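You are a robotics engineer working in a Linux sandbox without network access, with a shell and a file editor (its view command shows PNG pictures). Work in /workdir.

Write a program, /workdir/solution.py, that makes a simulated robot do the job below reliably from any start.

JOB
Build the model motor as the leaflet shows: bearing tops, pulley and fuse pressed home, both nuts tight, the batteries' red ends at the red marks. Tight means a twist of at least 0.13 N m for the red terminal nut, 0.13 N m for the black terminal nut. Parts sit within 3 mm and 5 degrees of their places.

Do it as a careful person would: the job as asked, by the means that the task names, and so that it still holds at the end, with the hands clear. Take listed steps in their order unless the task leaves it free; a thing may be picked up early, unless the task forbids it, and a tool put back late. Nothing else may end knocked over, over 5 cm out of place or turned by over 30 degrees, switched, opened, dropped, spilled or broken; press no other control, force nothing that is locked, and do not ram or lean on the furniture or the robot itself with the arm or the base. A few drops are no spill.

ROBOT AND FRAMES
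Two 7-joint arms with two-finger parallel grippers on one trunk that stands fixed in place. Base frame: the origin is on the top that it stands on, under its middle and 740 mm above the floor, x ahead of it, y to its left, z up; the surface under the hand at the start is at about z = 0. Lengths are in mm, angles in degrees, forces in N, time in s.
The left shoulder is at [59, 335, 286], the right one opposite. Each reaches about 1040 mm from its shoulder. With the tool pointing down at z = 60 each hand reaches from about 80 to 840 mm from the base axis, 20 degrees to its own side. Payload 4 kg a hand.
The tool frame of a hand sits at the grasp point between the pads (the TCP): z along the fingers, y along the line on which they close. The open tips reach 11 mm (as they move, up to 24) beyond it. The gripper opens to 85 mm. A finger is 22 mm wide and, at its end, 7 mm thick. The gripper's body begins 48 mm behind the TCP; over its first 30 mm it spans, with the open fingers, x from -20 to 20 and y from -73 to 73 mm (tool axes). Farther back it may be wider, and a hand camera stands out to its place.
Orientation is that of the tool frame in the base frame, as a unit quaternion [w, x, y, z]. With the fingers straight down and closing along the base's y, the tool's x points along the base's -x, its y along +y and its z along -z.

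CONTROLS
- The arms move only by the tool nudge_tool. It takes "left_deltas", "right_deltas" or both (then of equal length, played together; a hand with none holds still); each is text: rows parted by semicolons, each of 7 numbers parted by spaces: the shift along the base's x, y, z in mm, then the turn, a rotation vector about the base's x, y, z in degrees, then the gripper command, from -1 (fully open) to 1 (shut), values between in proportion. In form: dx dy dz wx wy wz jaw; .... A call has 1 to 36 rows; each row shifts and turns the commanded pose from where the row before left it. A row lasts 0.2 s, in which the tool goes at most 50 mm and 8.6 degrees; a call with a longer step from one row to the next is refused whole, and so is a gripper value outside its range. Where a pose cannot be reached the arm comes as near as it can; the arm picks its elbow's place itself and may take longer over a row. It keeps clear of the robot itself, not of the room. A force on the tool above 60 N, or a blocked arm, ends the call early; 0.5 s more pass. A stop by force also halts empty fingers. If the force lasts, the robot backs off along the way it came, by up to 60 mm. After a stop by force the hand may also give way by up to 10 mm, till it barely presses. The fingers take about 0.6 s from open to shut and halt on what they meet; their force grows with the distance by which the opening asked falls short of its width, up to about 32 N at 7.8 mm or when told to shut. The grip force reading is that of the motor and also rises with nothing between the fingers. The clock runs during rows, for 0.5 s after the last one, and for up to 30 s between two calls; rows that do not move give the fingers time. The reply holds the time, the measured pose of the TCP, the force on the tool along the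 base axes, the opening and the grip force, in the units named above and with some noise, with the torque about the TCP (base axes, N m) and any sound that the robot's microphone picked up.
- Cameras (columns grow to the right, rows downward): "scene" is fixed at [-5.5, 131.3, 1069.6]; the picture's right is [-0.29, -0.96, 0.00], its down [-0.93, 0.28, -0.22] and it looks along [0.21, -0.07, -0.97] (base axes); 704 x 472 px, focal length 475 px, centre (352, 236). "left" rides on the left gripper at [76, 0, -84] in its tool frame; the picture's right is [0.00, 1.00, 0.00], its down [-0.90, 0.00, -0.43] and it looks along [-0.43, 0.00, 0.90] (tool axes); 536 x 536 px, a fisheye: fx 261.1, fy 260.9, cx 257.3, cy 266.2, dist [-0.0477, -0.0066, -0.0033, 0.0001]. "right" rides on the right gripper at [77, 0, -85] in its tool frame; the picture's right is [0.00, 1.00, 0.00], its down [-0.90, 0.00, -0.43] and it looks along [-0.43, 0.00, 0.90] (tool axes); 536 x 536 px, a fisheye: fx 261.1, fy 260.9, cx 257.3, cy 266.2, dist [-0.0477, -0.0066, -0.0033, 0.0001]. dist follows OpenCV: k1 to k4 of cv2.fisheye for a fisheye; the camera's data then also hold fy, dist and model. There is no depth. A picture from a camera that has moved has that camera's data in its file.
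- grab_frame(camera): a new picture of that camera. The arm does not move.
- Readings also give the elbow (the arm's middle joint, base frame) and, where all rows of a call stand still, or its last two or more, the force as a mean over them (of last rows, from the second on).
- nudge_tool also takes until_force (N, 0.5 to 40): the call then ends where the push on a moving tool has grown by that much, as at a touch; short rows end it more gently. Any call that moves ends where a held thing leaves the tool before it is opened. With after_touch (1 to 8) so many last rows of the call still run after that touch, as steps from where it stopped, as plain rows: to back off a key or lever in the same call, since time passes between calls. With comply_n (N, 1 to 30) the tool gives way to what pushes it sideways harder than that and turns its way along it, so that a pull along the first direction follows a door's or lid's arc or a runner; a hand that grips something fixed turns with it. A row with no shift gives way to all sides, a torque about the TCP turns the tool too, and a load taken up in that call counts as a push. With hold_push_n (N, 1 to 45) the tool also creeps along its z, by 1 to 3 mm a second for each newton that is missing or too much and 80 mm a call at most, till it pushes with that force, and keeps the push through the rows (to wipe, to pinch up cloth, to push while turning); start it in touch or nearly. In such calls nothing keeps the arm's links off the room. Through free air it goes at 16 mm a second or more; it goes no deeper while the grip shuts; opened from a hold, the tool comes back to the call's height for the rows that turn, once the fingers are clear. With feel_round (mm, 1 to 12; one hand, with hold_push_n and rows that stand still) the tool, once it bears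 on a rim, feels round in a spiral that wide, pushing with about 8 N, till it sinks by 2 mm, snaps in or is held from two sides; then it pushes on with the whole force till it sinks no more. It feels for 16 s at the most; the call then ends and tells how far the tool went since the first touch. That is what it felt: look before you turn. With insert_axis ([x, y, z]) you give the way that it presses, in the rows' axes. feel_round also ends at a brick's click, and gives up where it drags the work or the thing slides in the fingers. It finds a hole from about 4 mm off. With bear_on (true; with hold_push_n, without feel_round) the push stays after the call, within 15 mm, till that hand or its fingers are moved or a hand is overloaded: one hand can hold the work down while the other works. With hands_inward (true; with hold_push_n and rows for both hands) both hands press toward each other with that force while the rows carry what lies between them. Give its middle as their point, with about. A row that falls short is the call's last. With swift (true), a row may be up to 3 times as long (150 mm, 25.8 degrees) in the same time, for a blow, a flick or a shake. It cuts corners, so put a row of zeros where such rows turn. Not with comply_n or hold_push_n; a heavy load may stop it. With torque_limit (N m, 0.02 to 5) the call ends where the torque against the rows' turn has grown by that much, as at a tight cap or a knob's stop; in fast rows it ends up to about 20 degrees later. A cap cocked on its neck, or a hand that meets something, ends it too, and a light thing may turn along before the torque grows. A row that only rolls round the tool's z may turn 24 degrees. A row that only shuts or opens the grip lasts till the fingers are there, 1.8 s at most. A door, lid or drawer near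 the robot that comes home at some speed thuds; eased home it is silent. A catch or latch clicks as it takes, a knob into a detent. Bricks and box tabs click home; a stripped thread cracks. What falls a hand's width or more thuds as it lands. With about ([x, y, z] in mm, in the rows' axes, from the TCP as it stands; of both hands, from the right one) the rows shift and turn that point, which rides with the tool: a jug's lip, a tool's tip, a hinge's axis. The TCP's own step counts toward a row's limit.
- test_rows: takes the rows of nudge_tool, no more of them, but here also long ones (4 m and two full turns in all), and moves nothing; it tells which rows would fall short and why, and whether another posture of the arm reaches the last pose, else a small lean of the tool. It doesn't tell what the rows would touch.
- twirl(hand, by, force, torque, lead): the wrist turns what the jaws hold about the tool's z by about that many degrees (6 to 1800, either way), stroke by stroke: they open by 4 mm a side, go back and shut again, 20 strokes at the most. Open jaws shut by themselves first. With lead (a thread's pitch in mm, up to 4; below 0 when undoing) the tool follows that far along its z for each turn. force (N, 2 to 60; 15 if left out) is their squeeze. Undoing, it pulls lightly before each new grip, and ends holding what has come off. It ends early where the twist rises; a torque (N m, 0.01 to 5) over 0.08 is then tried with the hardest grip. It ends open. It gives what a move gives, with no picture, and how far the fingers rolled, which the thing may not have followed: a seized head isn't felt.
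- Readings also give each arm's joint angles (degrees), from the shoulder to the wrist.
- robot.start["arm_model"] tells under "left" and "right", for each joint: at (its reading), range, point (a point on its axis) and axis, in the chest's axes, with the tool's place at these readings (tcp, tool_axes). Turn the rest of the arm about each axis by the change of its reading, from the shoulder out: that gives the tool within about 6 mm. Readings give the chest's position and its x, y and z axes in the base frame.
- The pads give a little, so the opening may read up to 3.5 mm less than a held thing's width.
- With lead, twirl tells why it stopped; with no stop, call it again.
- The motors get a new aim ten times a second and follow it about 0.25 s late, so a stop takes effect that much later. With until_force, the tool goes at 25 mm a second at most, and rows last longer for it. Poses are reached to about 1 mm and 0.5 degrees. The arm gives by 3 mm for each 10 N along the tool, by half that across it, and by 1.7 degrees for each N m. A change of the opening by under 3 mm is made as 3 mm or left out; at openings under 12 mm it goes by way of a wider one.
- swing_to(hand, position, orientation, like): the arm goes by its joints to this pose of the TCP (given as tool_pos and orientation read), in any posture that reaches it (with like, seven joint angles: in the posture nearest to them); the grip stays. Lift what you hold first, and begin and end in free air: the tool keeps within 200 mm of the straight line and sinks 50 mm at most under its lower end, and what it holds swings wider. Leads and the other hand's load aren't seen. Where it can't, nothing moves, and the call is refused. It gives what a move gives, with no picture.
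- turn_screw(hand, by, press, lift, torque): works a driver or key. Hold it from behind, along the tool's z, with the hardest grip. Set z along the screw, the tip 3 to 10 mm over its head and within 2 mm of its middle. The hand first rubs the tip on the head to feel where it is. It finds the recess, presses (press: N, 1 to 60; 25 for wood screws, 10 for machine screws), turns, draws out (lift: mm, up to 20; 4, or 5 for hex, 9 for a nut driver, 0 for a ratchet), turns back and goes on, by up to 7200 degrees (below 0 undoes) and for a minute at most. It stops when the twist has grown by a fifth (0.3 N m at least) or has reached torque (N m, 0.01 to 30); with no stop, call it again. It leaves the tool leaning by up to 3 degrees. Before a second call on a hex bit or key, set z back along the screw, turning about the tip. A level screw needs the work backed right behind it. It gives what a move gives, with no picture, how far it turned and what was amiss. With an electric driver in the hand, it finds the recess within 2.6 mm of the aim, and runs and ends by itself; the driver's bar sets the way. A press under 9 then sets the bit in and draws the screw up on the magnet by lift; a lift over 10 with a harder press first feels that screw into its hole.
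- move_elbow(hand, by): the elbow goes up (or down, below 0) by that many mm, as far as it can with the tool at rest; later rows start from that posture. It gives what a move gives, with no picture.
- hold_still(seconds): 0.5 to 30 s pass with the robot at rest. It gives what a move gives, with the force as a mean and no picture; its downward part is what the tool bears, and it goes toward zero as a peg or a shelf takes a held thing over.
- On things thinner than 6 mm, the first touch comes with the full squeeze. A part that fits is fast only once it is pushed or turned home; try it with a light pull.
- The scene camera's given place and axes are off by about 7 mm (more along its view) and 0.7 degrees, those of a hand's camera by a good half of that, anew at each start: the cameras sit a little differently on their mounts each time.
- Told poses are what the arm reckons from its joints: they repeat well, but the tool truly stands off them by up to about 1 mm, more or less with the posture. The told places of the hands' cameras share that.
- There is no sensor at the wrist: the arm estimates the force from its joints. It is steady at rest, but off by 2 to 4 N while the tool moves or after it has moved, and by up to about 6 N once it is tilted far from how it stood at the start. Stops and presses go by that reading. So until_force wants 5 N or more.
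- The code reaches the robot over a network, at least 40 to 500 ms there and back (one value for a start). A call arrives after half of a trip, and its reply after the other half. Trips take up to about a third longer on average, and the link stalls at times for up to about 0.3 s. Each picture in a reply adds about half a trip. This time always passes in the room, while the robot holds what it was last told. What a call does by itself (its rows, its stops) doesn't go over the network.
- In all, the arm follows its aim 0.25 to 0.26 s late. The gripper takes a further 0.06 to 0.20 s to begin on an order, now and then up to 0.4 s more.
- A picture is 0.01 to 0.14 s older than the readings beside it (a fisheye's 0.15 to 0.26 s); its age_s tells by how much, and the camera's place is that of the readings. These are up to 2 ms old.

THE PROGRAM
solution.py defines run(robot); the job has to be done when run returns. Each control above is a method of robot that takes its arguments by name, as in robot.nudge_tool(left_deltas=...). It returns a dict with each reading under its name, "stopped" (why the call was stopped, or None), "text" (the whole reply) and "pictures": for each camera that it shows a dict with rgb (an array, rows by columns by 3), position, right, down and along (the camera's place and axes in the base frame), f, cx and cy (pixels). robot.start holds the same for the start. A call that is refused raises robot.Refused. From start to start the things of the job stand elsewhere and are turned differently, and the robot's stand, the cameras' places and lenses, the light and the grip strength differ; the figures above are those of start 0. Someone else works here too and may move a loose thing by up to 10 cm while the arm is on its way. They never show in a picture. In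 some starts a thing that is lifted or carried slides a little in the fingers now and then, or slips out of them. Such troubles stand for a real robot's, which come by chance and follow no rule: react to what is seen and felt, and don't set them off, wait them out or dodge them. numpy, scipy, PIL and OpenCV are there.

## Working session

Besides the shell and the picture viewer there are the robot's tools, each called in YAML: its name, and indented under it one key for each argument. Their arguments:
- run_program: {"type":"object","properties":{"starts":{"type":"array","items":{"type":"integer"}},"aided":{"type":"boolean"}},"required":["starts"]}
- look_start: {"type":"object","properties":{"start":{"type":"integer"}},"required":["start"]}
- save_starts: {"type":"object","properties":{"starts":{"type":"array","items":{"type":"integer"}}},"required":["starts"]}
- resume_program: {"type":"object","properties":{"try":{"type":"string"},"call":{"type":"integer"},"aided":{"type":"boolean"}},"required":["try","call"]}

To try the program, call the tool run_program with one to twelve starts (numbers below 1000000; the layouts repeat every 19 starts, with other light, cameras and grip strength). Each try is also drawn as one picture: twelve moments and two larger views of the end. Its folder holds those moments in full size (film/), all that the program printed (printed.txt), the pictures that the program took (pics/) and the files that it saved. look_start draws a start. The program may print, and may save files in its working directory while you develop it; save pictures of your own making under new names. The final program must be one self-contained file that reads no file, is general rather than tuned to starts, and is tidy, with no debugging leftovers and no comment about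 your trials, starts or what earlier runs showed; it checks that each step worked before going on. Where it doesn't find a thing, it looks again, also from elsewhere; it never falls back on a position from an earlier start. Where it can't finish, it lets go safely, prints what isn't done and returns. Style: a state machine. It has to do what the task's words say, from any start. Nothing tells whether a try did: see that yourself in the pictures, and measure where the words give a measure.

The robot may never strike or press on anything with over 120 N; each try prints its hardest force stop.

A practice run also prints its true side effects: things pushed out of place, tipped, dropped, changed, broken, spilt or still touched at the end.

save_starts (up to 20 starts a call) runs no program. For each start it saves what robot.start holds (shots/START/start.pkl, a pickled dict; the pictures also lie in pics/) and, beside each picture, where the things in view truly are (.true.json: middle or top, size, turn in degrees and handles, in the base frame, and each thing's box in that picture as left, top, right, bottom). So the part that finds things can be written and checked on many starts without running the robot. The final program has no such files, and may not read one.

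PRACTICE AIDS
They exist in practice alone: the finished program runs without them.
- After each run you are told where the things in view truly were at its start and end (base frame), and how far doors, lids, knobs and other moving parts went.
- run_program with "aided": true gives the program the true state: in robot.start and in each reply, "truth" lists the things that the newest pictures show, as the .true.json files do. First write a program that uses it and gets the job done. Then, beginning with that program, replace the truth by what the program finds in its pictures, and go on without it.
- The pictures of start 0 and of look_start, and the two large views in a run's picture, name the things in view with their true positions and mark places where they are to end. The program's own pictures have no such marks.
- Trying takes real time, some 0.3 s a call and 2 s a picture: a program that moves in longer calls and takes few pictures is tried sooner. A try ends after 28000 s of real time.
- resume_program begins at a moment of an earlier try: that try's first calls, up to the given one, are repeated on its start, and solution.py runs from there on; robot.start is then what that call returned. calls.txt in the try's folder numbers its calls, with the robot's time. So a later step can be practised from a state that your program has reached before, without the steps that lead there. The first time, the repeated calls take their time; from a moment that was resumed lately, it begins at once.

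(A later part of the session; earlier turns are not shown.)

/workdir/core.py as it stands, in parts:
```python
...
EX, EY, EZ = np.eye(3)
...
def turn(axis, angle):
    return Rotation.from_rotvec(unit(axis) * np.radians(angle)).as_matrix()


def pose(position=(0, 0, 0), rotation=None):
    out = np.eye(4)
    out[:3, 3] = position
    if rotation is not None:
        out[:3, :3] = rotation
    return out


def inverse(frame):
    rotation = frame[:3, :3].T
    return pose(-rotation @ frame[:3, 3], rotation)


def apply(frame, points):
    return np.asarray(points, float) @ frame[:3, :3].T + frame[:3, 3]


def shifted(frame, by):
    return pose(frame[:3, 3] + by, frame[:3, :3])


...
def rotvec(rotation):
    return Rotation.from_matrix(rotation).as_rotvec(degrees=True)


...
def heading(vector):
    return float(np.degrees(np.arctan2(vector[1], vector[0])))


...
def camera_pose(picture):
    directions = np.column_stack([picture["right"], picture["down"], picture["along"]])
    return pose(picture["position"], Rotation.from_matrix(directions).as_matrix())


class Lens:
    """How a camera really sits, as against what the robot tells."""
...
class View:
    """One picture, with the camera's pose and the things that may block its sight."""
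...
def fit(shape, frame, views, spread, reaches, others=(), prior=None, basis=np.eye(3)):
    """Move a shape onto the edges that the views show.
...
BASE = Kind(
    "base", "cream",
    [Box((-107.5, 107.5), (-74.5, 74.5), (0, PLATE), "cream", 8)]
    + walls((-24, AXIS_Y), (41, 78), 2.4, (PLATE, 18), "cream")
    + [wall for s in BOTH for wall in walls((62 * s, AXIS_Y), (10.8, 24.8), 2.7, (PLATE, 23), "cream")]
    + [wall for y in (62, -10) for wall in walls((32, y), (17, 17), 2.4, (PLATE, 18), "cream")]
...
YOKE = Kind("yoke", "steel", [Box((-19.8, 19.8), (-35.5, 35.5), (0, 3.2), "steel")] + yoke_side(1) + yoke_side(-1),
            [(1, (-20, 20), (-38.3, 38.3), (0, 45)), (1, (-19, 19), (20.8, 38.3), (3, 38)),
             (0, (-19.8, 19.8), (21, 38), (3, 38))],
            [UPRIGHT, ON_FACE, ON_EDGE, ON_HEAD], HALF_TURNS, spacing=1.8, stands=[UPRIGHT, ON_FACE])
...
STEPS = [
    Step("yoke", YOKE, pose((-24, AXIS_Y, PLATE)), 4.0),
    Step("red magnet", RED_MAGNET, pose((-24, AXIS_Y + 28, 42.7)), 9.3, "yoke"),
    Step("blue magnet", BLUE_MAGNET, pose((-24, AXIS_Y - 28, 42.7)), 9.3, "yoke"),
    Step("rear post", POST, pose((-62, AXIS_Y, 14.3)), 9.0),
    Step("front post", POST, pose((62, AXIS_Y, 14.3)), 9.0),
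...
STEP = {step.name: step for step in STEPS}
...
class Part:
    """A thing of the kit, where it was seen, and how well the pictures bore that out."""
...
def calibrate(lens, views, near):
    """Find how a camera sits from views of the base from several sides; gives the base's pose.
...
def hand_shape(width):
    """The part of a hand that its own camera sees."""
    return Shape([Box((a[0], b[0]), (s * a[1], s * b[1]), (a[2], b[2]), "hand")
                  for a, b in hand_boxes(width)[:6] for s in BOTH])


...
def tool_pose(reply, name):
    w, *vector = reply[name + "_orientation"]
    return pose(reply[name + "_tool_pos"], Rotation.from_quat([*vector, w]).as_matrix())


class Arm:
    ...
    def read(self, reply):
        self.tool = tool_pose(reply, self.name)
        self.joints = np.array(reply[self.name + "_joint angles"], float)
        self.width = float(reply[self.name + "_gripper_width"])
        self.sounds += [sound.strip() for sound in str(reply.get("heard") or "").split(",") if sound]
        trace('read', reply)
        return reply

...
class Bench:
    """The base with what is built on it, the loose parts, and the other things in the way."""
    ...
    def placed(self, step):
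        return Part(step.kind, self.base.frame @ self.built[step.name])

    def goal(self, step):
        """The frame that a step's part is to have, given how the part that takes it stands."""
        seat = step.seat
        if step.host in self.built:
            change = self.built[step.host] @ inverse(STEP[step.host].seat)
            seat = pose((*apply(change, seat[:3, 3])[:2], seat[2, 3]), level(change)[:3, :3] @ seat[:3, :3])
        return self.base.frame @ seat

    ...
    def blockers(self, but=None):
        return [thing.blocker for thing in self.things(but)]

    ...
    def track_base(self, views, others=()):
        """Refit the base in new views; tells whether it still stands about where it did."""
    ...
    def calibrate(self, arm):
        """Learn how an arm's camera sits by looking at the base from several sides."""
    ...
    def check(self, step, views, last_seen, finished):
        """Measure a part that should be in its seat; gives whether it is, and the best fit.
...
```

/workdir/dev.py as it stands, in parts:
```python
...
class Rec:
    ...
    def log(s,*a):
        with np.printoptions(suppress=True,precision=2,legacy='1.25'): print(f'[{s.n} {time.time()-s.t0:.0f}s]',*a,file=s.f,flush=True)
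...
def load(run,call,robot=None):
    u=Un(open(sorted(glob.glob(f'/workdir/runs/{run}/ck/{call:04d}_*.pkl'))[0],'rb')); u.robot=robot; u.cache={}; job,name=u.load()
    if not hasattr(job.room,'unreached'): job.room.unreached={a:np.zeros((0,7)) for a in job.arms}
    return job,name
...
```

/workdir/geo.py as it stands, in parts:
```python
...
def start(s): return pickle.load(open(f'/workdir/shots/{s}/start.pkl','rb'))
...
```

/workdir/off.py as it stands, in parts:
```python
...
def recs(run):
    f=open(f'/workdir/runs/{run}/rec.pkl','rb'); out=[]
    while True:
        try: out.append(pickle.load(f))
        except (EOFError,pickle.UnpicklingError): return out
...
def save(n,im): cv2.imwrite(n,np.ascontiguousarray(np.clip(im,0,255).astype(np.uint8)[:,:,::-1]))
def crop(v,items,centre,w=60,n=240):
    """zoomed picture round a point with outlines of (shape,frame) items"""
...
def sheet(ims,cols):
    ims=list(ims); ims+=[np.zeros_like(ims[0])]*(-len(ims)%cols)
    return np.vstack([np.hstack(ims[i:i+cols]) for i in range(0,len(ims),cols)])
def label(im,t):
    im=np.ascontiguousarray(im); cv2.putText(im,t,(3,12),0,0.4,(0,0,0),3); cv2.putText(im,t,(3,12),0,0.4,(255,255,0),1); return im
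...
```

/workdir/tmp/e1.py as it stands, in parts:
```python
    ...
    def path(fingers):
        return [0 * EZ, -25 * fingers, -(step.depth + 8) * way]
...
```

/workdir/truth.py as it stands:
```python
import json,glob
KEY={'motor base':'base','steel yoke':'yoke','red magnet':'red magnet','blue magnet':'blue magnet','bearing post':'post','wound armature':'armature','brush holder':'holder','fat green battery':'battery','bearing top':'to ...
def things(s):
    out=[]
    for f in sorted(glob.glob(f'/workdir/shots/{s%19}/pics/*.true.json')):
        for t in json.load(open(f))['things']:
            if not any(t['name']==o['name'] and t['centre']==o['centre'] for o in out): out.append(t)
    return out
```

View /workdir/tmp/a.png

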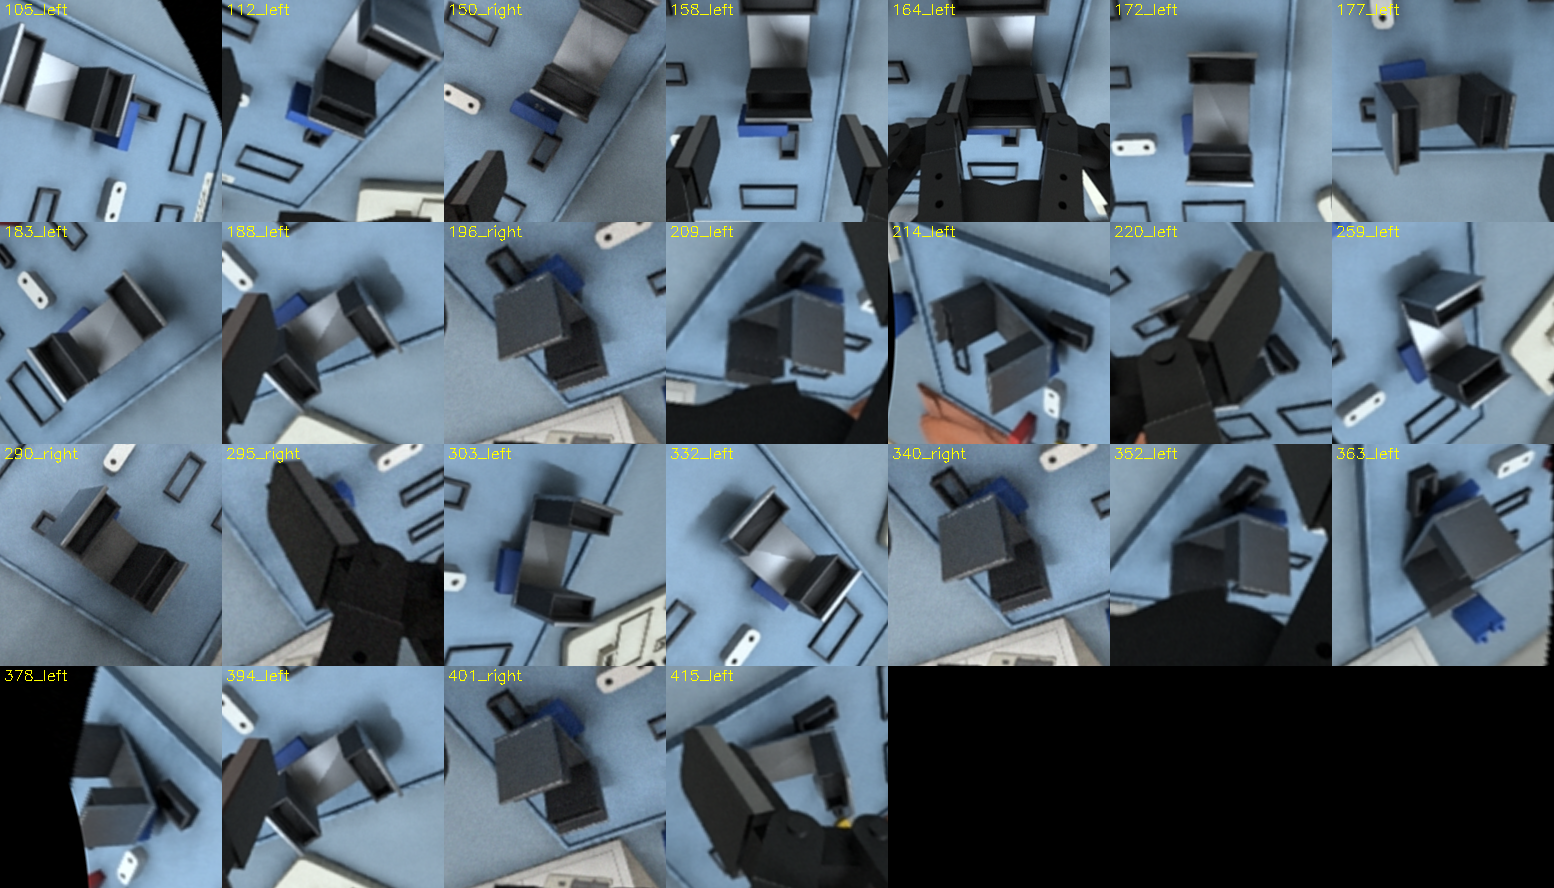

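```bash
cd /workdir && cat off.py; cat tmp/calls.py; ./py tmp/calls.py 036_start106 134 146 'steel yoke' 'blue magnet' | cut -c1-260
```

```text
"""offline helpers"""
import sys,glob,pickle,time,os; sys.path.insert(0,'/workdir')
from core import *
import core
from dev import records
from truth import things,KEY
RUNS=[os.path.basename(d) for d in sorted(glob.glob('/workdir/runs/009_*')+glob.glob('/workdir/runs/010_*'))]
KINDS={'yoke':YOKE,'red magnet':RED_MAGNET,'blue magnet':BLUE_MAGNET,'post':POST,'armature':ARMATURE,'holder':HOLDER,'battery':BATTERY,'top':TOP,'pulley':PULLEY,'red nut':RED_NUT,'black nut':BLACK_NUT}
def recs(run):
    f=open(f'/workdir/runs/{run}/rec.pkl','rb'); out=[]
    while True:
        try: out.append(pickle.load(f))
        except (EOFError,pickle.UnpicklingError): return out
def views(run,with_start=False):
    R=recs(run); st=R[0][2]; lens={n:Lens() for n in ('left','right','scene')}; out=[]; last=st
    mount={n:inverse(tool_pose(st,n))@camera_pose(st['pictures'][n]) for n in ('left','right')}
    for i,(name,k,r) in enumerate(R):
        if not isinstance(r,dict): continue
        if 'left_gripper_width' in r: last=r
        if name=='start' and not with_start: continue
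        for cam,p in (r.get('pictures') or {}).items():
            if cam=='scene': v=View(p,lens[cam])
            else: v=View(p,lens[cam],[(hand_shape(round(last[cam+'_gripper_width'])),camera_pose(p)@inverse(mount[cam]),1.0)])
            v.name=cam; v.call=i; out.append(v)
    return out
def true_frame(t):
    if t['name']=='motor base': return pose((*t['centre'][:2],0),turn(EZ,t['yaw']))
    k=KINDS[KEY[t['name']]]; R=turn(EZ,t['yaw'])
    return pose(np.array(t['centre'])-R@k.shape.middle,R)
def save(n,im): cv2.imwrite(n,np.ascontiguousarray(np.clip(im,0,255).astype(np.uint8)[:,:,::-1]))
def crop(v,items,centre,w=60,n=240):
    """zoomed picture round a point with outlines of (shape,frame) items"""
    c=v.project(np.array(centre,float)); half=w/2*v.focal[0]/np.linalg.norm(np.array(centre)-v.eye); s=n/2/half
    M=np.array([[s,0,n/2-s*c[0]],[0,s,n/2-s*c[1]]]); im=cv2.warpAffine(v.image,M,(n,n),flags=cv2.INTER_CUBIC).clip(0,255).astype(np.uint8)
    for j,(shape,frame) in enumerate(items):
        p=Contour(shape,frame,v).point
        if len(p):
            for q in (v.project(apply(frame,p))-c)*s+n/2: cv2.circle(im,(int(q[0]*16),int(q[1]*16)),10,[(255,0,255),(0,255,255),(255,255,0)][j%3],-1,cv2.LINE_AA,4)
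    return im
def sheet(ims,cols):
    ims=list(ims); ims+=[np.zeros_like(ims[0])]*(-len(ims)%cols)
    return np.vstack([np.hstack(ims[i:i+cols]) for i in range(0,len(ims),cols)])
def label(im,t):
    im=np.ascontiguousarray(im); cv2.putText(im,t,(3,12),0,0.4,(0,0,0),3); cv2.putText(im,t,(3,12),0,0.4,(255,255,0),1); return im
def cviews(run):
    HE=pickle.load(open('/workdir/tmp/he.pkl','rb')); V=[v for v in views(run,True) if v.name!='scene']
    for v in V: v.lens.correction=HE[run,v.name]
    return V,HE[run,'left','base']
R10=[r for r in RUNS if r.startswith('010')]
from off import *
R=recs(sys.argv[1]); a,b=int(sys.argv[2]),int(sys.argv[3])
skip=('text','pictures','truth','chest position','chest axes','time_s','stopped')
for r in R:
    if len(r)>3 and a<=r[3]<=b:
        k=r[1]; hands=[h for h in ('left','right') if h+'_deltas' in k or k.get('hand')==h]
        arg={x:(v if not x.endswith('deltas') else f"{v.count(';')+1}x[{v.split(';')[0]}]") for x,v in k.items() if x not in('like','orientation','position','insert_axis')}
        q=r[2]; print(r[3],q.get('time_s'),r[0],arg)
        for h in hands: print('     ',q[h+'_tool_pos'],'F',q[h+'_wrist_force'],q.get(h+'_mean force',''),'T',q[h+'_ft_torque'],'w',q[h+'_gripper_width'],q[h+'_grasp_force'])
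        ex={x:v for x,v in q.items() if x not in skip and not x.startswith(('left_','right_','left joints','right joints','stopped in'))}
        if ex or q['stopped']: print('     ',q['stopped'],ex)
        if len(sys.argv)>4:
            for t in q.get('truth',[]):
                if any(n in t['name'] for n in sys.argv[4:]): print('        ',t['name'],t['centre'],t['yaw'],t['tilt'],t['foot_top_z'])
134 273.5 nudge_tool {'left_deltas': '10x[-0.014 0.032 -2.975 0.000 -0.001 -0.021 -0.261]', 'until_force': 6.0}
      [346.3, 189.2, 42.3] F [1.1, -2.5, 3.1]  T [0.17, 0.18, -0.05] w 53.2 0.1
         steel yoke [376.0, 190.0, 28.0] -89.0 0 [5.0, 50.0]
         blue magnet [319.0, 201.0, 20.0] -89.0 0 [5.0, 35.0]
135 275.0 nudge_tool {'left_deltas': '1x[0.000 0.000 0.000 0.000 0.000 0.000 1.000]'}
      [346.0, 189.4, 42.1] F [0.0, -2.2, 2.5] [0.38, -2.26, 2.65] T [0.1, 0.09, -0.08] w 40.0 28.6
         steel yoke [376.0, 190.0, 28.0] -89.0 0 [5.0, 50.0]
         blue magnet [319.0, 201.0, 20.0] -89.0 0 [5.0, 35.0]
136 276.1 hold_still {'seconds': 0.5}
         steel yoke [376.0, 190.0, 28.0] -89.0 0 [5.0, 50.0]
         blue magnet [319.0, 201.0, 20.0] -89.0 0 [5.0, 35.0]
137 None grab_frame {'camera': 'left'}
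      None {'taken': ''}
         steel yoke [376.0, 190.0, 28.0] -89.0 0 [5.0, 50.0]
         blue magnet [319.0, 201.0, 20.0] -89.0 0 [5.0, 35.0]
138 277.6 nudge_tool {'left_deltas': '4x[0.000 0.000 6.250 0.000 0.000 0.000 1.000]'}
      [346.3, 189.7, 67.4] F [2.6, -2.8, -0.7]  T [0.29, 0.3, -0.04] w 40.0 28.4
         steel yoke [376.0, 190.0, 53.0] -89.0 0 [30.0, 75.0]
         blue magnet [319.0, 201.0, 20.0] -89.0 0 [5.0, 35.0]
139 279.1 nudge_tool {'left_deltas': '4x[0.000 0.000 21.214 0.000 0.000 0.000 1.000]'}
      [346.0, 189.8, 152.0] F [2.7, -1.1, 0.7]  T [0.18, 0.36, -0.08] w 0.0 2.8
      stopped in row 4 (left hand): the held thing left the tool; the commanded pose is now the measured one {}
         steel yoke [333.0, 191.0, 40.0] -92.0 21 [5.0, 75.0]
         blue magnet [308.0, 202.0, 17.0] -83.0 69 [5.0, 29.0]
140 280.6 nudge_tool {'left_deltas': '1x[0.000 0.000 0.000 0.000 0.000 0.000 -1.000]'}
      [346.2, 189.8, 151.8] F [2.7, -1.0, 0.6] [2.72, -1.0, 0.66] T [0.18, 0.38, -0.09] w 85.1 0.1
         steel yoke [333.0, 191.0, 40.0] -92.0 21 [5.0, 75.0]
         blue magnet [308.0, 202.0, 17.0] -83.0 69 [5.0, 29.0]
141 281.5 swing_to {'hand': 'left'}
      [344.1, 189.9, 137.5] F [0.6, -0.5, 2.7]  T [0.04, 0.08, 0.04] w 85.1 0.1
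         steel yoke [333.0, 191.0, 40.0] -92.0 21 [5.0, 75.0]
         blue magnet [308.0, 202.0, 17.0] -83.0 69 [5.0, 29.0]
142 282.5 nudge_tool {'left_deltas': '1x[0.131 0.131 -7.454 0.115 -0.229 -0.344 -1.000]'}
      [344.0, 190.0, 130.3] F [0.3, -1.5, 0.9]  T [0.08, -0.08, -0.11] w 85.1 0.0
         steel yoke [333.0, 191.0, 40.0] -92.0 21 [5.0, 75.0]
         blue magnet [308.0, 202.0, 17.0] -83.0 69 [5.0, 29.0]
143 283.6 hold_still {'seconds': 0.5}
         steel yoke [333.0, 191.0, 40.0] -92.0 21 [5.0, 75.0]
         blue magnet [308.0, 202.0, 17.0] -83.0 69 [5.0, 29.0]
144 None grab_frame {'camera': 'left'}
      None {'taken': ''}
         steel yoke [333.0, 191.0, 40.0] -92.0 21 [5.0, 75.0]
         blue magnet [308.0, 202.0, 17.0] -83.0 69 [5.0, 29.0]
145 284.5 nudge_tool {'left_deltas': '1x[0.000 0.000 8.044 0.000 0.000 0.000 -1.000]'}
      [343.6, 190.2, 138.9] F [0.8, -1.7, 1.5]  T [0.18, 0.09, -0.23] w 85.1 0.2
         steel yoke [333.0, 191.0, 40.0] -92.0 21 [5.0, 75.0]
         blue magnet [308.0, 202.0, 17.0] -83.0 69 [5.0, 29.0]
146 289.7 swing_to {'hand': 'left'}
      [325.9, 208.5, 138.4] F [0.7, -0.8, -0.8]  T [0.0, -0.08, -0.02] w 85.1 0.1
         steel yoke [333.0, 191.0, 40.0] -92.0 21 [5.0, 75.0]
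         blue magnet [308.0, 202.0, 17.0] -83.0 69 [5.0, 29.0]
```

```bash
cd /workdir && cat >> off.py <<'E'
import json
def pviews(run,widths={}):
    """views from the runner's own pics, by picture number"""
    lens={n:Lens() for n in ('left','right')}; out={}
    st=pickle.load(open(sorted(glob.glob('/workdir/shots/*/start.pkl'))[0],'rb'))
    for f in glob.glob(f'/workdir/runs/{run}/pics/*.png'):
        n,cam=os.path.basename(f)[:-4].split('_')
        if cam=='scene': continue
        p=json.load(open(f[:-3]+'json')); p['rgb']=cv2.imread(f)[:,:,::-1]
        mount=inverse(tool_pose(st,cam))@camera_pose(st['pictures'][cam])
        v=View(p,lens[cam],[(hand_shape(widths.get(int(n),85)),camera_pose(p)@inverse(mount),1.0)]); v.name=cam; v.n=int(n); out[int(n)]=v
    return dict(sorted(out.items()))
E
cat > tmp/y116.py <<'E'
from off import *
V=pviews('035_start116',{157:40,160:40}); B=pose((209,58,0),turn(EZ,-13))
for ns in ((31,36,42,50,56,62),(70,76,82,88,96)):
    vs=[V[n] for n in ns]; b=calibrate(vs[0].lens,vs,B); print(b[:3,3],heading(b[:3,0]))
class R: pass
bench=Bench(R()); bench.base=Part(BASE,b); step=STEPS[0]; bench.built['yoke']=step.seat
core.trace=lambda *a: print(*a)
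ims=[]
for ns in ((171,175),(171,175,181,187),(181,187),(230,233,237,240),(327,330),(372,375,380,383)):
    vs=[V[n] for n in ns]; bench.built['yoke']=step.seat; bench.track_base(vs); ok,f=bench.check(step,vs,bench.goal(step),True); print(ns,ok)
    for dy,rx in itertools.product((-4,0,4),(-3,0,3)):
        s=bench.goal(step)@pose((0,dy,abs(rx)*0.66),turn(EX,rx))
        g=fit(YOKE.shape,s,vs,(2,2,2,2,2,3),(5,3,2,1.5),bench.blockers(step)); rel=inverse(bench.goal(step))@g.frame
        print('   ',dy,rx,round(g.support,2),np.round(rel[:3,3],1),np.round(rotvec(rel[:3,:3]),1))
    if len(ns)==4 and ns[0]<300: ims+=[label(crop(v,[(YOKE.shape,f.frame)],bench.placed(step).middle,120,390),str(v.n)) for v in vs]
save('tmp/a.png',sheet(ims,4))
E
./py tmp/y116.py
```

```text
[208.29935866  57.65691468   0.28361498] -12.890416207048224
[208.99112103  57.35201323  -0.81024507] -13.097085251975072
base 0.75 [-0.52  0.39  0.99] 0.2
check yoke [(0.42, np.float64(1.1)), (0.67, np.float64(7.3)), (0.68, np.float64(7.3))] [4.6 0.1 2.7]
colour 766 0.86 0.68
(171, 175) False
    -4 -3 0.58 [3.5 0.1 2.5] [-0.1 -5.7  0.8]
    -4 0 0.36 [1.4 0.  2.7] [ 3.9 -2.3 -0.5]
    -4 3 0.3 [-0.8 -0.2  2.7] [ 8.3  2.8 -0. ]
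    0 -3 0.67 [4.5 0.1 2.6] [-0.1 -7.7  0.8]
    0 0 0.67 [4.5 0.1 2.6] [-0.1 -7.7  0.8]
    0 3 0.66 [4.5 0.1 2.6] [-0.1 -7.7  0.8]
    4 -3 0.39 [-1.1 -0.2  1.5] [-3.7  2.   0.8]
    4 0 0.41 [ 0.8  2.5 -1.9] [ 1.3 -2.4  0.7]
    4 3 0.67 [4.5 0.1 2.7] [-0.1 -7.6  0.8]
base 0.71 [-0.01 -0.07  0.1 ] 0.3
check yoke [(0.41, np.float64(0.5)), (0.62, np.float64(7.0)), (0.41, np.float64(1.7))] [4.6 0.2 2.3]
colour 1532 0.83 0.62
(171, 175, 181, 187) False
    -4 -3 0.39 [-1.1 -0.8  1.3] [-1.2  1.6  0.7]
    -4 0 0.32 [-0.5 -0.2  0.2] [3.3 0.8 0.6]
    -4 3 0.28 [-0.8 -4.5  2.6] [-1.4  1.4  0.7]
    0 -3 0.42 [-1.1 -0.1  1.2] [-0.3  1.7  0.3]
    0 0 0.62 [4.6 0.2 2.3] [-0.  -7.9  0.7]
    0 3 0.42 [-0.9 -0.1  1.3] [-0.1  1.5  0.5]
    4 -3 0.36 [-1.2 -0.3  0.8] [-4.   2.2  0.3]
    4 0 0.32 [ 0.   3.1 -1.7] [ 1.8 -0.5  0.7]
    4 3 0.43 [-1.   0.   1.2] [-0.   1.5  0.4]
base 0.69 [ 0.19 -0.31 -0.45] -0.2
check yoke [(0.44, np.float64(1.3)), (0.66, np.float64(6.0)), (0.45, np.float64(2.5))] [4.2 0.1 1.7]
colour 766 0.78 0.66
(181, 187) False
    -4 -3 0.38 [-2.2 -4.3  3.8] [-5.9  2.2  0.4]
    -4 0 0.36 [-0.  -4.5  0.4] [-3.5 -1.8  2.2]
    -4 3 0.32 [-1.1 -4.1  5.6] [0.4 0.5 1.6]
    0 -3 0.44 [-1.6  0.1  0.9] [0.3 1.6 0.7]
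    0 0 0.66 [4.2 0.1 1.7] [ 0.2 -7.4  0.6]
    0 3 0.45 [-0.9  0.2  0.9] [0.5 0.3 1. ]
    4 -3 0.28 [-1.5  0.6 -2.3] [-7.2  2.8 -0.5]
    4 0 0.49 [ 4.5  0.1 -1.1] [-1.3 -7.5  0.4]
    4 3 0.45 [-0.9  0.3  0.5] [0.6 0.6 0.8]
base 0.72 [ 0.66 -0.04 -0.18] -0.4
check yoke [(0.44, np.float64(1.2)), (0.58, np.float64(5.0)), (0.58, np.float64(5.0))] [ 2.8 -0.6  1.6]
colour 1624 0.65 0.58
(230, 233, 237, 240) False
    -4 -3 0.56 [ 2.9 -0.7  1.4] [-0.4 -6.7  0.4]
    -4 0 0.39 [2.9 0.7 0.6] [ 4.1 -6.5  0.4]
    -4 3 0.32 [ 2.9 -0.6  3.6] [ 4.4 -6.2 -0.1]
    0 -3 0.56 [ 2.9 -0.6  1.6] [-0.4 -6.7  0.4]
    0 0 0.58 [ 2.8 -0.6  1.6] [-0.3 -6.5  0.4]
    0 3 0.56 [ 2.8 -0.4  1.8] [-0.1 -6.6  0.4]
    4 -3 0.27 [-1.   2.1  1.4] [-3.7  0.1  1.2]
    4 0 0.27 [-1.8  2.  -0.4] [-0.5  0.7  0.7]
    4 3 0.54 [ 2.7 -0.1  2.2] [ 0.2 -6.3  0.4]
base 0.72 [ 0.16  0.05 -0.14] -0.5
check yoke [(0.32, np.float64(2.4)), (0.35, np.float64(4.9)), (0.4, np.float64(6.1))] [-0.3 -2.1  3.8]
colour 851 0.6 0.4
(327, 330) False
    -4 -3 0.55 [ 0.9 -6.1  2.2] [-4.3 -1.2  0.8]
    -4 0 0.53 [ 0.4 -6.2  2. ] [-4.3 -0.3  1. ]
    -4 3 0.5 [ 0.7 -6.1  2.2] [-4.3 -0.9  0.8]
    0 -3 0.35 [-0.3 -0.8  3. ] [-1.3  0.6  0.7]
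    0 0 0.35 [-0.8  0.3  0.6] [4.  1.3 1.1]
    0 3 0.45 [ 0.3 -4.   3.5] [-1.5 -0.5  1.1]
    4 -3 0.3 [-0.1 -0.7  6.7] [-7. -1.  1.]
    4 0 0.28 [-2.4  4.3 -0.2] [4.6 3.2 0.2]
    4 3 0.31 [-0.2  3.7  7.6] [ 4.7 -0.3  0.6]
base 0.64 [-0.76  0.13  0.42] -0.1
check yoke [(0.26, np.float64(2.1)), (0.28, np.float64(2.8)), (0.28, np.float64(7.1))] [-0.4 -1.4 -0. ]
colour 1537 0.48 0.26
(372, 375, 380, 383) False
    -4 -3 0.46 [ 0.5 -6.8  2.5] [-4.2 -0.3 -0. ]
    -4 0 0.47 [ 0.3 -6.8  2.3] [-4.3 -0.1 -0.1]
    -4 3 0.42 [ 0.4 -6.9  2.4] [-4.3 -0.1 -0. ]
    0 -3 0.26 [-0.  -2.   4.3] [-2.3 -0.3 -1.5]
    0 0 0.28 [-1.1 -1.9  0. ] [-0.8  1.4 -0.9]
    0 3 0.34 [ 1.3 -3.2  6. ] [ 0.5 -1.6 -0.4]
    4 -3 0.22 [ 0.1  3.5 -2.4] [-3.3 -0.3 -1. ]
    4 0 0.25 [ 0.2  3.9 -1. ] [ 2.4 -0.8 -1.6]
    4 3 0.27 [ 0.1  3.7 -0.3] [ 2.6 -0.2 -1.4]
```

```bash
cd /workdir && cat > tmp/drops.py <<'E'
from off import *
import re
for d in sorted(glob.glob('/workdir/runs/0[23]*/log.txt')):
    run=d.split('/')[-2]; L=open(d).read().splitlines(); R=None; step=None
    for i,l in enumerate(L):
        m=re.match(r'\[(\d+) \d+s\] (.*)',l)
        if not m: continue
        if m[2].startswith('== '): step=m[2].split(' ',2)[2]
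        if 'TROUBLE' in l and ('left the tool' in l or 'slipped' in l):
            n=int(m[1]); R=R or recs(run)
            nxt=next((int(re.match(r'\[(\d+)',x)[1]) for x in L[i:] if '== carry '+step in x or '== set_down '+step in x),None)
            rs=[r for r in R if len(r)>3 and r[2].get('truth')]
            name=STEP[step].kind.name; name={'bearing post':'post','brush holder':'holder','bearing top':'top'}.get(name,name)
            before=[r for r in rs if r[3]<n][-1][2]['truth']; hand=[r for r in R if len(r)>3 and r[3]==n][0]
            h='left' if 'left_deltas' in hand[1] or hand[1].get('hand')=='left' else 'right'
            old=[tuple(t['centre']) for t in before]; seen=None
            for r in rs:
                if r[3]>=n+2:
                    c=[t for t in r[2]['truth'] if KEY.get(t['name'])==name and tuple(t['centre']) not in old]
                    if c: seen=c[0]; break
            print(run,n,step,hand[0],np.round(hand[2].get(h+'_tool_pos',0)),'->',seen and (seen['centre'],seen['tilt'],seen['foot_top_z']),'regrasped after',nxt and nxt-n)
E
./py tmp/drops.py 2>&1 | cut -c1-200
```

```text
021_start33 394 front bearing top swing_to [ 329. -208.  147.] -> ([323.0, -226.0, 12.0], 90, [5.0, 18.0]) regrasped after 38
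021_start33 435 front bearing top swing_to [327.   6. 139.] -> ([449.0, -80.0, 6.0], 0, [0.0, 12.0]) regrasped after 36
022_start20 1096 fuse nudge_tool [450. 113.  51.] -> None regrasped after 41
022_start20 1755 fuse nudge_tool [450. 112.  46.] -> None regrasped after 41
022_start20 2416 fuse nudge_tool [450. 113.  46.] -> None regrasped after 39
022_start20 2457 fuse swing_to [450. 117. 143.] -> None regrasped after None
022_start22 673 red nut swing_to [ 396. -415.  144.] -> ([397.0, -408.0, 9.0], 47, [-5.0, 24.0]) regrasped after 40
022_start36 933 fuse nudge_tool [355. -41. 139.] -> None regrasped after 40
023_start40 534 black side brush holder swing_to [ 251. -112.  167.] -> ([280.0, -134.0, 23.0], 90, [5.0, 40.0]) regrasped after 39
023_start40 673 red nut swing_to [319.  61. 144.] -> ([396.0, -52.0, 9.0], 90, [-4.0, 22.0]) regrasped after 38
023_start40 926 fuse nudge_tool [422. 413.  97.] -> None regrasped after 43
023_start40 1157 rear battery nudge_tool [130.  23.  65.] -> ([136.0, 25.0, 27.0], 0, [14.0, 40.0]) regrasped after 62
023_start45 740 black nut swing_to [ 258. -264.  140.] -> ([173.0, -263.0, 9.0], 90, [-3.0, 21.0]) regrasped after 41
025_start61 780 black nut swing_to [356.  38. 144.] -> ([308.0, 102.0, 9.0], 90, [-3.0, 21.0]) regrasped after 44
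025_start61 865 black nut swing_to [392.  10. 146.] -> ([428.0, -30.0, 9.0], 90, [0.0, 18.0]) regrasped after 44
026_start69 594 red nut swing_to [ 345. -102.  152.] -> ([347.0, -131.0, 14.0], 90, [1.0, 27.0]) regrasped after 53
030_start77 392 front bearing top nudge_tool [ 394. -169.  146.] -> ([421.0, -178.0, 12.0], 90, [5.0, 18.0]) regrasped after 43
036_start106 139 yoke nudge_tool [346. 190. 152.] -> ([333.0, 191.0, 40.0], 21, [5.0, 75.0]) regrasped after None
036_start116 600 red nut nudge_tool [374.  -0.  53.] -> ([375.0, 0.0, 7.0], 0, [0.0, 14.0]) regrasped after 34
036_start116 950 front battery swing_to [358. -99. 150.] -> ([284.0, -48.0, 13.0], 105, [-3.0, 29.0]) regrasped after 68
036_start117 430 pulley nudge_tool [162.  43.  45.] -> ([190.0, 27.0, 7.0], 0, [0.0, 13.0]) regrasped after 63
```

```bash
cd /workdir && cat > tmp/y116b.py <<'E'
from off import *
V=pviews('035_start116',{157:17,160:17,151:17}); B=pose((209,58,0),turn(EZ,-13))
for ns in ((31,36,42,50,56,62),(70,76,82,88,96)):
    vs=[V[n] for n in ns]; b=calibrate(vs[0].lens,vs,B)
st=pickle.load(open(sorted(glob.glob('/workdir/shots/*/start.pkl'))[0],'rb'))
goal=b@STEPS[0].seat; ims=[]
tool={n:V[n].blockers[0][1] for n in (138,145,151,157,160)}
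for n in tool: print(n,np.round(tool[n][:3,3],1),np.round(tool[n][:3,2],2),np.round(tool[n][:3,1],2))
print('goal',goal[:3,3])
held=inverse(tool[160])@shifted(goal,12*EZ)
for n in (145,151,157,160):
    f0=tool[n if n>150 else 151]@held; res=[]
    for dx,dz,ry in itertools.product((-5,0,5),(-5,0,5),(-6,0,6)):
        g=fit(YOKE.shape,f0@pose((dx,0,dz),turn(EY,ry)),[V[n]] if n>150 else [V[138],V[145]],(2,2,2,2,2,3),(5,3,2,1.5)); rel=inverse(f0)@g.frame
        res.append((round(g.support,2),np.round(rel[:3,3],1).tolist(),np.round(rotvec(rel[:3,:3]),1).tolist(),g.frame))
    res.sort(key=lambda r:-r[0]); print(n,[r[:3] for r in res[:4]])
    ims.append(label(crop(V[n],[(YOKE.shape,f0),(YOKE.shape,res[0][3])],apply(f0,YOKE.shape.middle),130,500),str(n)))
save('tmp/a.png',sheet(ims,2))
E
./py tmp/y116b.py; sed -n 100,150p runs/035_start116/calls.txt | tr '\n' ';'
```

```text
138 [429.9 251.2  96.2] [-0.15  0.08 -0.99] [ 0.49  0.87 -0.  ]
145 [352.5 277.3  88.7] [ 0. -0. -1.] [1. 0. 0.]
151 [352.  277.7  43.5] [ 0. -0. -1.] [1.   0.01 0.  ]
157 [197.6 117.5 153.7] [-0. -0. -1.] [-0.22 -0.97  0.  ]
160 [197.4 117.3  65.1] [-0. -0. -1.] [-0.22 -0.97  0.  ]
goal [191.5005183   88.13841483  13.12805802]
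145 [(0.65, [-0.8, -0.6, 1.4], [-0.2, 0.3, -0.1]), (0.64, [-0.7, -0.5, 1.4], [-0.2, 0.2, -0.1]), (0.64, [-0.7, -0.5, 1.5], [-0.1, 0.2, -0.1]), (0.64, [-0.8, -0.5, 1.5], [-0.2, 0.3, -0.1])]
151 [(0.65, [-0.2, 0.1, 1.9], [0.3, -0.1, -0.0]), (0.64, [-0.4, -0.0, 1.6], [0.2, -0.2, 0.1]), (0.64, [-0.4, 0.0, 1.8], [0.3, 0.4, 0.1]), (0.64, [-0.3, 0.0, 1.8], [0.3, -0.2, 0.1])]
157 [(0.62, [4.4, 0.2, -6.3], [0.5, -10.0, 0.6]), (0.61, [4.3, 0.1, -6.4], [0.5, -10.0, 0.6]), (0.6, [4.2, 0.1, -6.4], [0.5, -9.5, 0.6]), (0.49, [4.9, 0.5, -3.4], [1.4, -7.9, -0.1])]
160 [(0.57, [4.1, 0.1, -6.2], [0.3, -9.4, 0.7]), (0.56, [3.9, 0.1, -6.2], [0.2, -9.2, 0.7]), (0.48, [2.6, 0.3, -5.3], [0.8, -2.7, 0.3]), (0.48, [4.7, 0.9, -2.5], [2.0, -6.2, -0.2])]
100 204.8 s hold_still;101 204.9 s grab_frame;102 205.9 s nudge_tool;103 210.2 s swing_to;104 211.2 s nudge_tool;105 212.3 s hold_still;106 212.4 s grab_frame;107 214.4 s nudge_tool;108 220.7 s swing_to;109 223.7 s swing_to;110 227.7 s swing_to;111 228.7 s nudge_tool;112 229.7 s hold_still;113 229.8 s grab_frame;114 231.1 s nudge_tool;115 232.1 s nudge_tool;116 236.4 s swing_to;117 237.4 s nudge_tool;118 238.5 s hold_still;119 238.6 s grab_frame;120 240.1 s nudge_tool;121 240.9 s nudge_tool;122 243.6 s nudge_tool;123 244.8 s nudge_tool;124 245.9 s hold_still;125 246.1 s grab_frame;126 247.5 s nudge_tool;127 248.9 s nudge_tool;128 255.3 s swing_to;129 256.4 s hold_still;130 256.4 s grab_frame;131 258.7 s nudge_tool;132 259.8 s hold_still;133 259.9 s grab_frame;134 261.2 s nudge_tool;135 263.4 s nudge_tool;136 264.9 s nudge_tool;137 266.3 s nudge_tool;138 267.3 s nudge_tool;139 269.1 s nudge_tool;140 270.2 s swing_to;141 271.0 s nudge_tool;142 272.1 s hold_still;143 272.1 s grab_frame;144 273.0 s nudge_tool;145 277.6 s swing_to;146 278.6 s hold_still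;147 278.7 s grab_frame;148 288.9 s swing_to;149 294.7 s swing_to;150 295.5 s nudge_tool;
```

View /workdir/tmp/a.png

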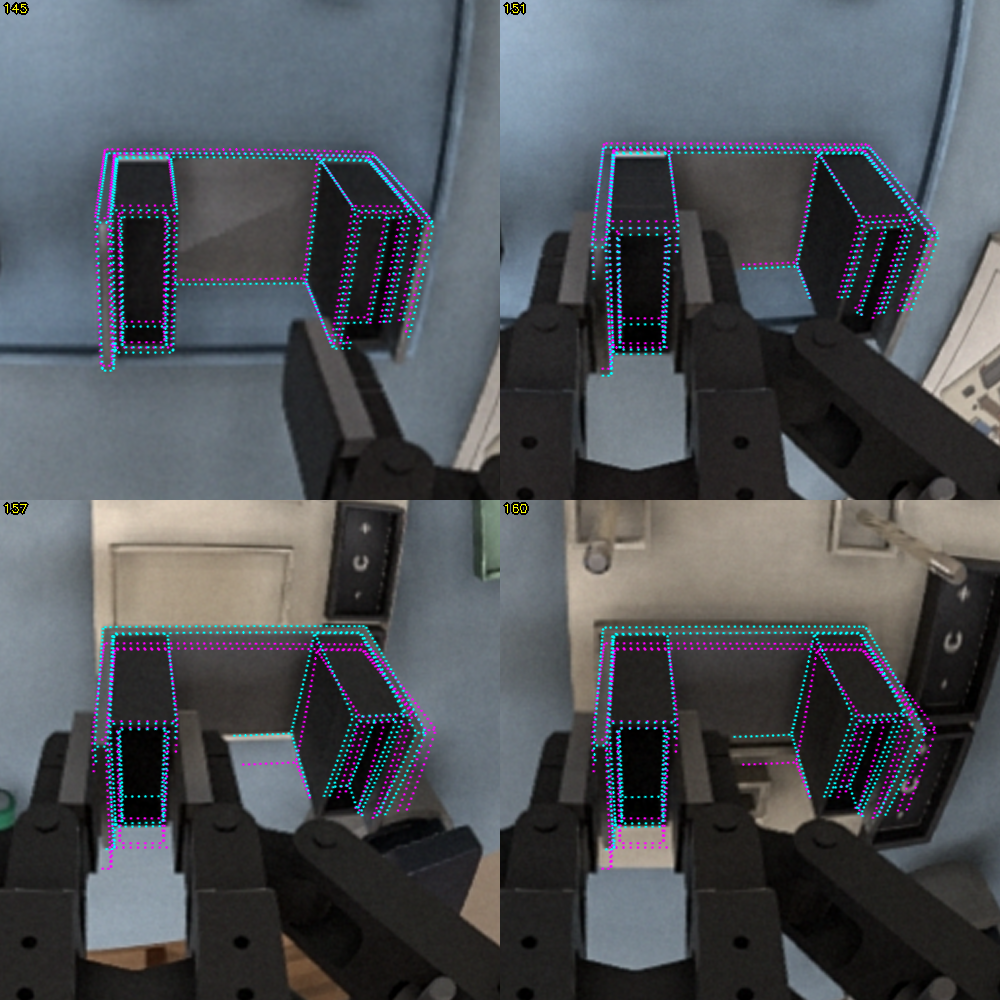

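```bash
cd /workdir && cat > tmp/rot.py <<'E'
import glob,re,collections
tot=collections.Counter(); slid=collections.Counter()
for d in sorted(glob.glob('/workdir/runs/0[23]*/log.txt')):
    run=d.split('/')[-2]
    if int(run[:3])<22: continue
    step=None; first=None; shown=False; prev=''
    for l in open(d):
        m=re.match(r'\[(\d+) \d+s\] (.*)',l)
        if not m: continue
        t=m[2]
        if t.startswith('== '):
            step=t.split(' ',2)[2]; st=t.split()[1]
            if st=='pick': first=None; shown=False
        k=re.match(r'\s*T inhand \[(.*)\] tilt (\d+) (\d+)',t)
        if k:
            a,b=int(k[2]),int(k[3]); f=lambda x:min(x%180,180-x%180); e=abs(f(a)-f(b))
            if first is None: first=e; tot[step]+=1
            elif not shown and any(s in step for s in('yoke','magnet','post','top','holder','nut','pulley')) and (e-first>=2 or (prev.startswith('hold') and float(prev.split()[-1])>1.8)):
                print(run,m[1],st,step,'|',prev[:70],'|',t.strip(),'first',first); shown=True
        prev=t
print(tot)
E
python tmp/rot.py | cut -c1-210
```

```text
022_start20 198 carry blue magnet | hold 0.40 0.51 0.51 0.51 0.35 0.33 0.32 5.0 | T inhand [-0.2 -0.6 -0.8] tilt 2 0 first 0
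022_start20 270 carry front post | hold 0.41 0.56 0.57 0.46 0.43 0.39 0.37 4.1 | T inhand [ 0.1 -0.9 -0.8] tilt 0 0 first 0
022_start20 353 insert rear bearing top | hold 0.05 0.75 0.71 0.12 0.01 0.03 0.28 3.5 | T inhand [ 0.4 -0.2 -0.5] tilt 0 1 first 0
022_start22 228 carry blue magnet | hold 0.45 0.66 0.66 0.30 0.34 0.34 0.29 2.8 | T inhand [ 0.  -0.1  0.2] tilt 1 0 first 0
022_start22 307 carry front post | hold 0.47 0.57 0.51 0.42 0.38 0.35 0.39 3.1 | T inhand [-0.1  0.7 -0.5] tilt 0 0 first 0
022_start22 506 set_down pulley | hold 0.48 0.28 0.33 0.31 0.30 0.25 0.27 -0.1 | T inhand [ 0.5  0.1 -3.5] tilt 85 90 first 0
022_start25 386 insert rear bearing top | hold 0.03 0.75 0.75 0.77 0.03 0.00 0.07 5.8 | T inhand [ 0.1 -0.2 -0.6] tilt 1 0 first 0
022_start25 558 carry black side brush holder | hold 0.68 0.69 0.36 0.37 0.33 0.34 0.33 0.2 | T inhand [ 0.5  0.5 -0.1] tilt 2 0 first 0
022_start34 473 insert rear bearing top | hold 0.03 0.15 0.72 0.72 0.66 0.11 0.04 7.2 | T inhand [-0.1  0.2  0.1] tilt 0 0 first 0
022_start35 663 set_down black nut | hold 0.63 0.70 0.72 0.61 0.24 0.17 0.07 3.3 | T inhand [ 0.4 -0.7 -2.7] tilt 1 0 first 1
022_start36 317 carry front post | hold 0.40 0.56 0.58 0.50 0.40 0.38 0.34 4.3 | T inhand [-0.9  0.8  0.1] tilt 0 0 first 0
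022_start36 579 insert black side brush holder | hold 0.17 0.14 0.13 0.17 0.22 0.26 0.26 14.2 | T inhand [-2.4  1.  -3. ] tilt 1 0 first 1
023_start39 364 insert rear bearing top | hold 0.13 0.75 0.74 4.4 | T inhand [-0.7 -0.  -0.8] tilt 0 1 first 0
023_start39 583 insert black side brush holder | hold 0.40 0.23 0.23 0.22 0.20 0.19 0.19 0.0 | T inhand [-1.4  0.3 -1.2] tilt 2 0 first 0
023_start40 169 carry red magnet | hold 0.52 0.61 0.62 0.61 0.39 0.39 0.42 3.2 | T inhand [-0.5 -0.7 -0.3] tilt 1 1 first 0
023_start40 750 set_down red nut | hold 0.91 0.12 0.19 0.12 0.15 0.06 0.14 0.1 | T inhand [ 0.6  1.2 -0.1] tilt 2 0 first 0
023_start42 298 carry front post | hold 0.20 0.27 0.17 0.22 0.21 0.12 0.11 2.2 | T inhand [-0.6 -0.7  0.1] tilt 0 0 first 0
023_start45 311 carry front post | hold 0.26 0.29 0.37 0.38 0.35 0.30 0.28 5.6 | T inhand [-0.1  0.2  1.4] tilt 2 0 first 2
023_start45 564 insert red side brush holder | hold 0.50 0.31 0.28 0.30 0.29 0.32 0.33 -0.1 | T inhand [ 0.5 -0.5 -3.1] tilt 3 0 first 1
023_start47 248 carry rear post | hold 0.21 0.40 0.41 0.18 0.15 0.16 0.13 4.1 | T inhand [-0.5  0.2  4.2] tilt 0 0 first 0
023_start48 244 insert rear post | hold 0.51 0.58 2.0 | T inhand [-0.2 -0.8  0.2] tilt 1 1 first 0
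025_start61 285 carry front post | hold 0.15 0.21 0.21 0.32 0.35 0.38 0.39 12.2 | T inhand [ 0.1 -0.2 10.2] tilt 0 0 first 1
025_start61 371 insert rear bearing top | hold 0.08 0.64 0.65 4.1 | T inhand [ 0.  -0.8 -1.2] tilt 2 0 first 1
025_start74 189 insert blue magnet | hold 0.19 0.27 0.02 0.07 0.08 2.0 | T inhand [0.5 0.5 0.1] tilt 0 0 first 0
025_start74 380 insert rear bearing top | hold 0.07 0.07 0.95 0.96 0.91 7.3 | T inhand [-0.   0.8 -0.3] tilt 0 0 first 2
026_start60 387 insert rear bearing top | hold 0.10 0.09 0.89 0.89 6.7 | T inhand [-0.9 -0.7  0.9] tilt 1 0 first 0
026_start65 417 insert rear bearing top | hold 0.00 0.74 0.74 0.71 4.5 | T inhand [ 1.1 -0.5 -1.3] tilt 1 0 first 0
026_start65 459 insert front bearing top | hold 0.09 0.08 0.77 0.78 6.1 | T inhand [-0.1  0.2  0.7] tilt 1 0 first 0
026_start69 264 insert front post | hold 0.43 0.53 0.50 0.46 0.41 0.40 0.39 3.0 | T inhand [ 0.6 -1.2  0.3] tilt 1 0 first 0
026_start70 383 insert rear bearing top | hold 0.13 0.67 0.69 0.70 6.0 | T inhand [-0.6  0.1  0. ] tilt 2 1 first 0
026_start70 457 set_down pulley | hold 0.41 0.39 0.37 0.36 0.13 0.19 0.20 0.0 | T inhand [-0.8 -0.1  0.7] tilt 93 90 first 1
026_start71 386 insert rear bearing top | hold 0.05 0.75 0.75 0.79 4.5 | T inhand [ 0.1  0.4 -0.7] tilt 0 0 first 0
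026_start73 305 insert front post | hold 0.36 0.42 0.44 3.1 | T inhand [ 1.4  0.9 -1.4] tilt 1 0 first 0
026_start73 387 insert rear bearing top | hold 0.01 0.12 0.64 0.62 7.5 | T inhand [-2.2  0.1  1.4] tilt 1 1 first 0
030_start77 631 carry black side brush holder | hold 0.30 0.21 0.19 0.16 0.20 0.20 0.21 -0.0 | T inhand [-1.8  0.5 -3.2] tilt 3 1 first 0
030_start82 753 set_down black nut | hold 0.84 0.83 0.81 0.47 0.08 0.08 0.07 0.0 | T inhand [-0.9  0.9 -0.2] tilt 2 0 first 0
030_start83 526 insert red side brush holder | hold 0.41 0.61 0.31 2.9 | T inhand [ 0.5 -0.7  0.6] tilt 1 1 first 1
030_start85 286 insert rear post | hold 0.26 0.26 0.30 0.31 0.27 0.27 0.20 7.8 | T inhand [-0.5 -0.2 -0.9] tilt 3 0 first 2
030_start86 341 insert rear bearing top | hold 0.10 0.92 0.92 0.08 4.4 | T inhand [ 0.8 -0.  -1.4] tilt 0 1 first 2
030_start91 843 insert rear bearing top | hold 0.02 0.13 0.72 0.72 0.66 6.6 | T inhand [ 0.4 -0.6 -1.3] tilt 0 0 first 0
030_start94 381 carry rear bearing top | hold 0.52 0.41 0.06 0.21 0.20 0.20 0.14 -0.2 | T inhand [ 0.3 -1.2  0.9] tilt 8 0 first 6
036_start105 348 insert rear bearing top | hold 0.05 0.73 0.74 0.77 5.1 | T inhand [ 0.  -0.4  0. ] tilt 0 1 first 0
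036_start109 368 insert rear bearing top | hold 0.11 0.76 0.76 0.76 5.7 | T inhand [ 0.2  0.2 -0.7] tilt 0 0 first 0
036_start110 501 insert front bearing top | hold 0.10 0.07 0.70 0.70 6.4 | T inhand [ 1.4 -1.5 -0.9] tilt 0 0 first 0
036_start115 342 insert rear bearing top | hold 0.02 0.72 0.71 3.9 | T inhand [ 0.7 -0.4 -1. ] tilt 0 0 first 0
036_start116 376 insert rear bearing top | hold 0.09 0.74 0.76 0.76 5.7 | T inhand [ 1.3  0.  -2.2] tilt 0 1 first 0
036_start117 429 set_down pulley | hold 0.61 0.40 0.40 0.40 0.26 0.26 0.25 -0.3 | T inhand [ 1.2 -0.2 -1. ] tilt 88 90 first 0
Counter({'black nut': 76, 'red nut': 66, 'pulley': 64, 'front post': 46, 'front battery': 45, 'rear bearing top': 44, 'black side brush holder': 44, 'yoke': 43, 'blue magnet': 43, 'front bearing top': 43, 'red 
```

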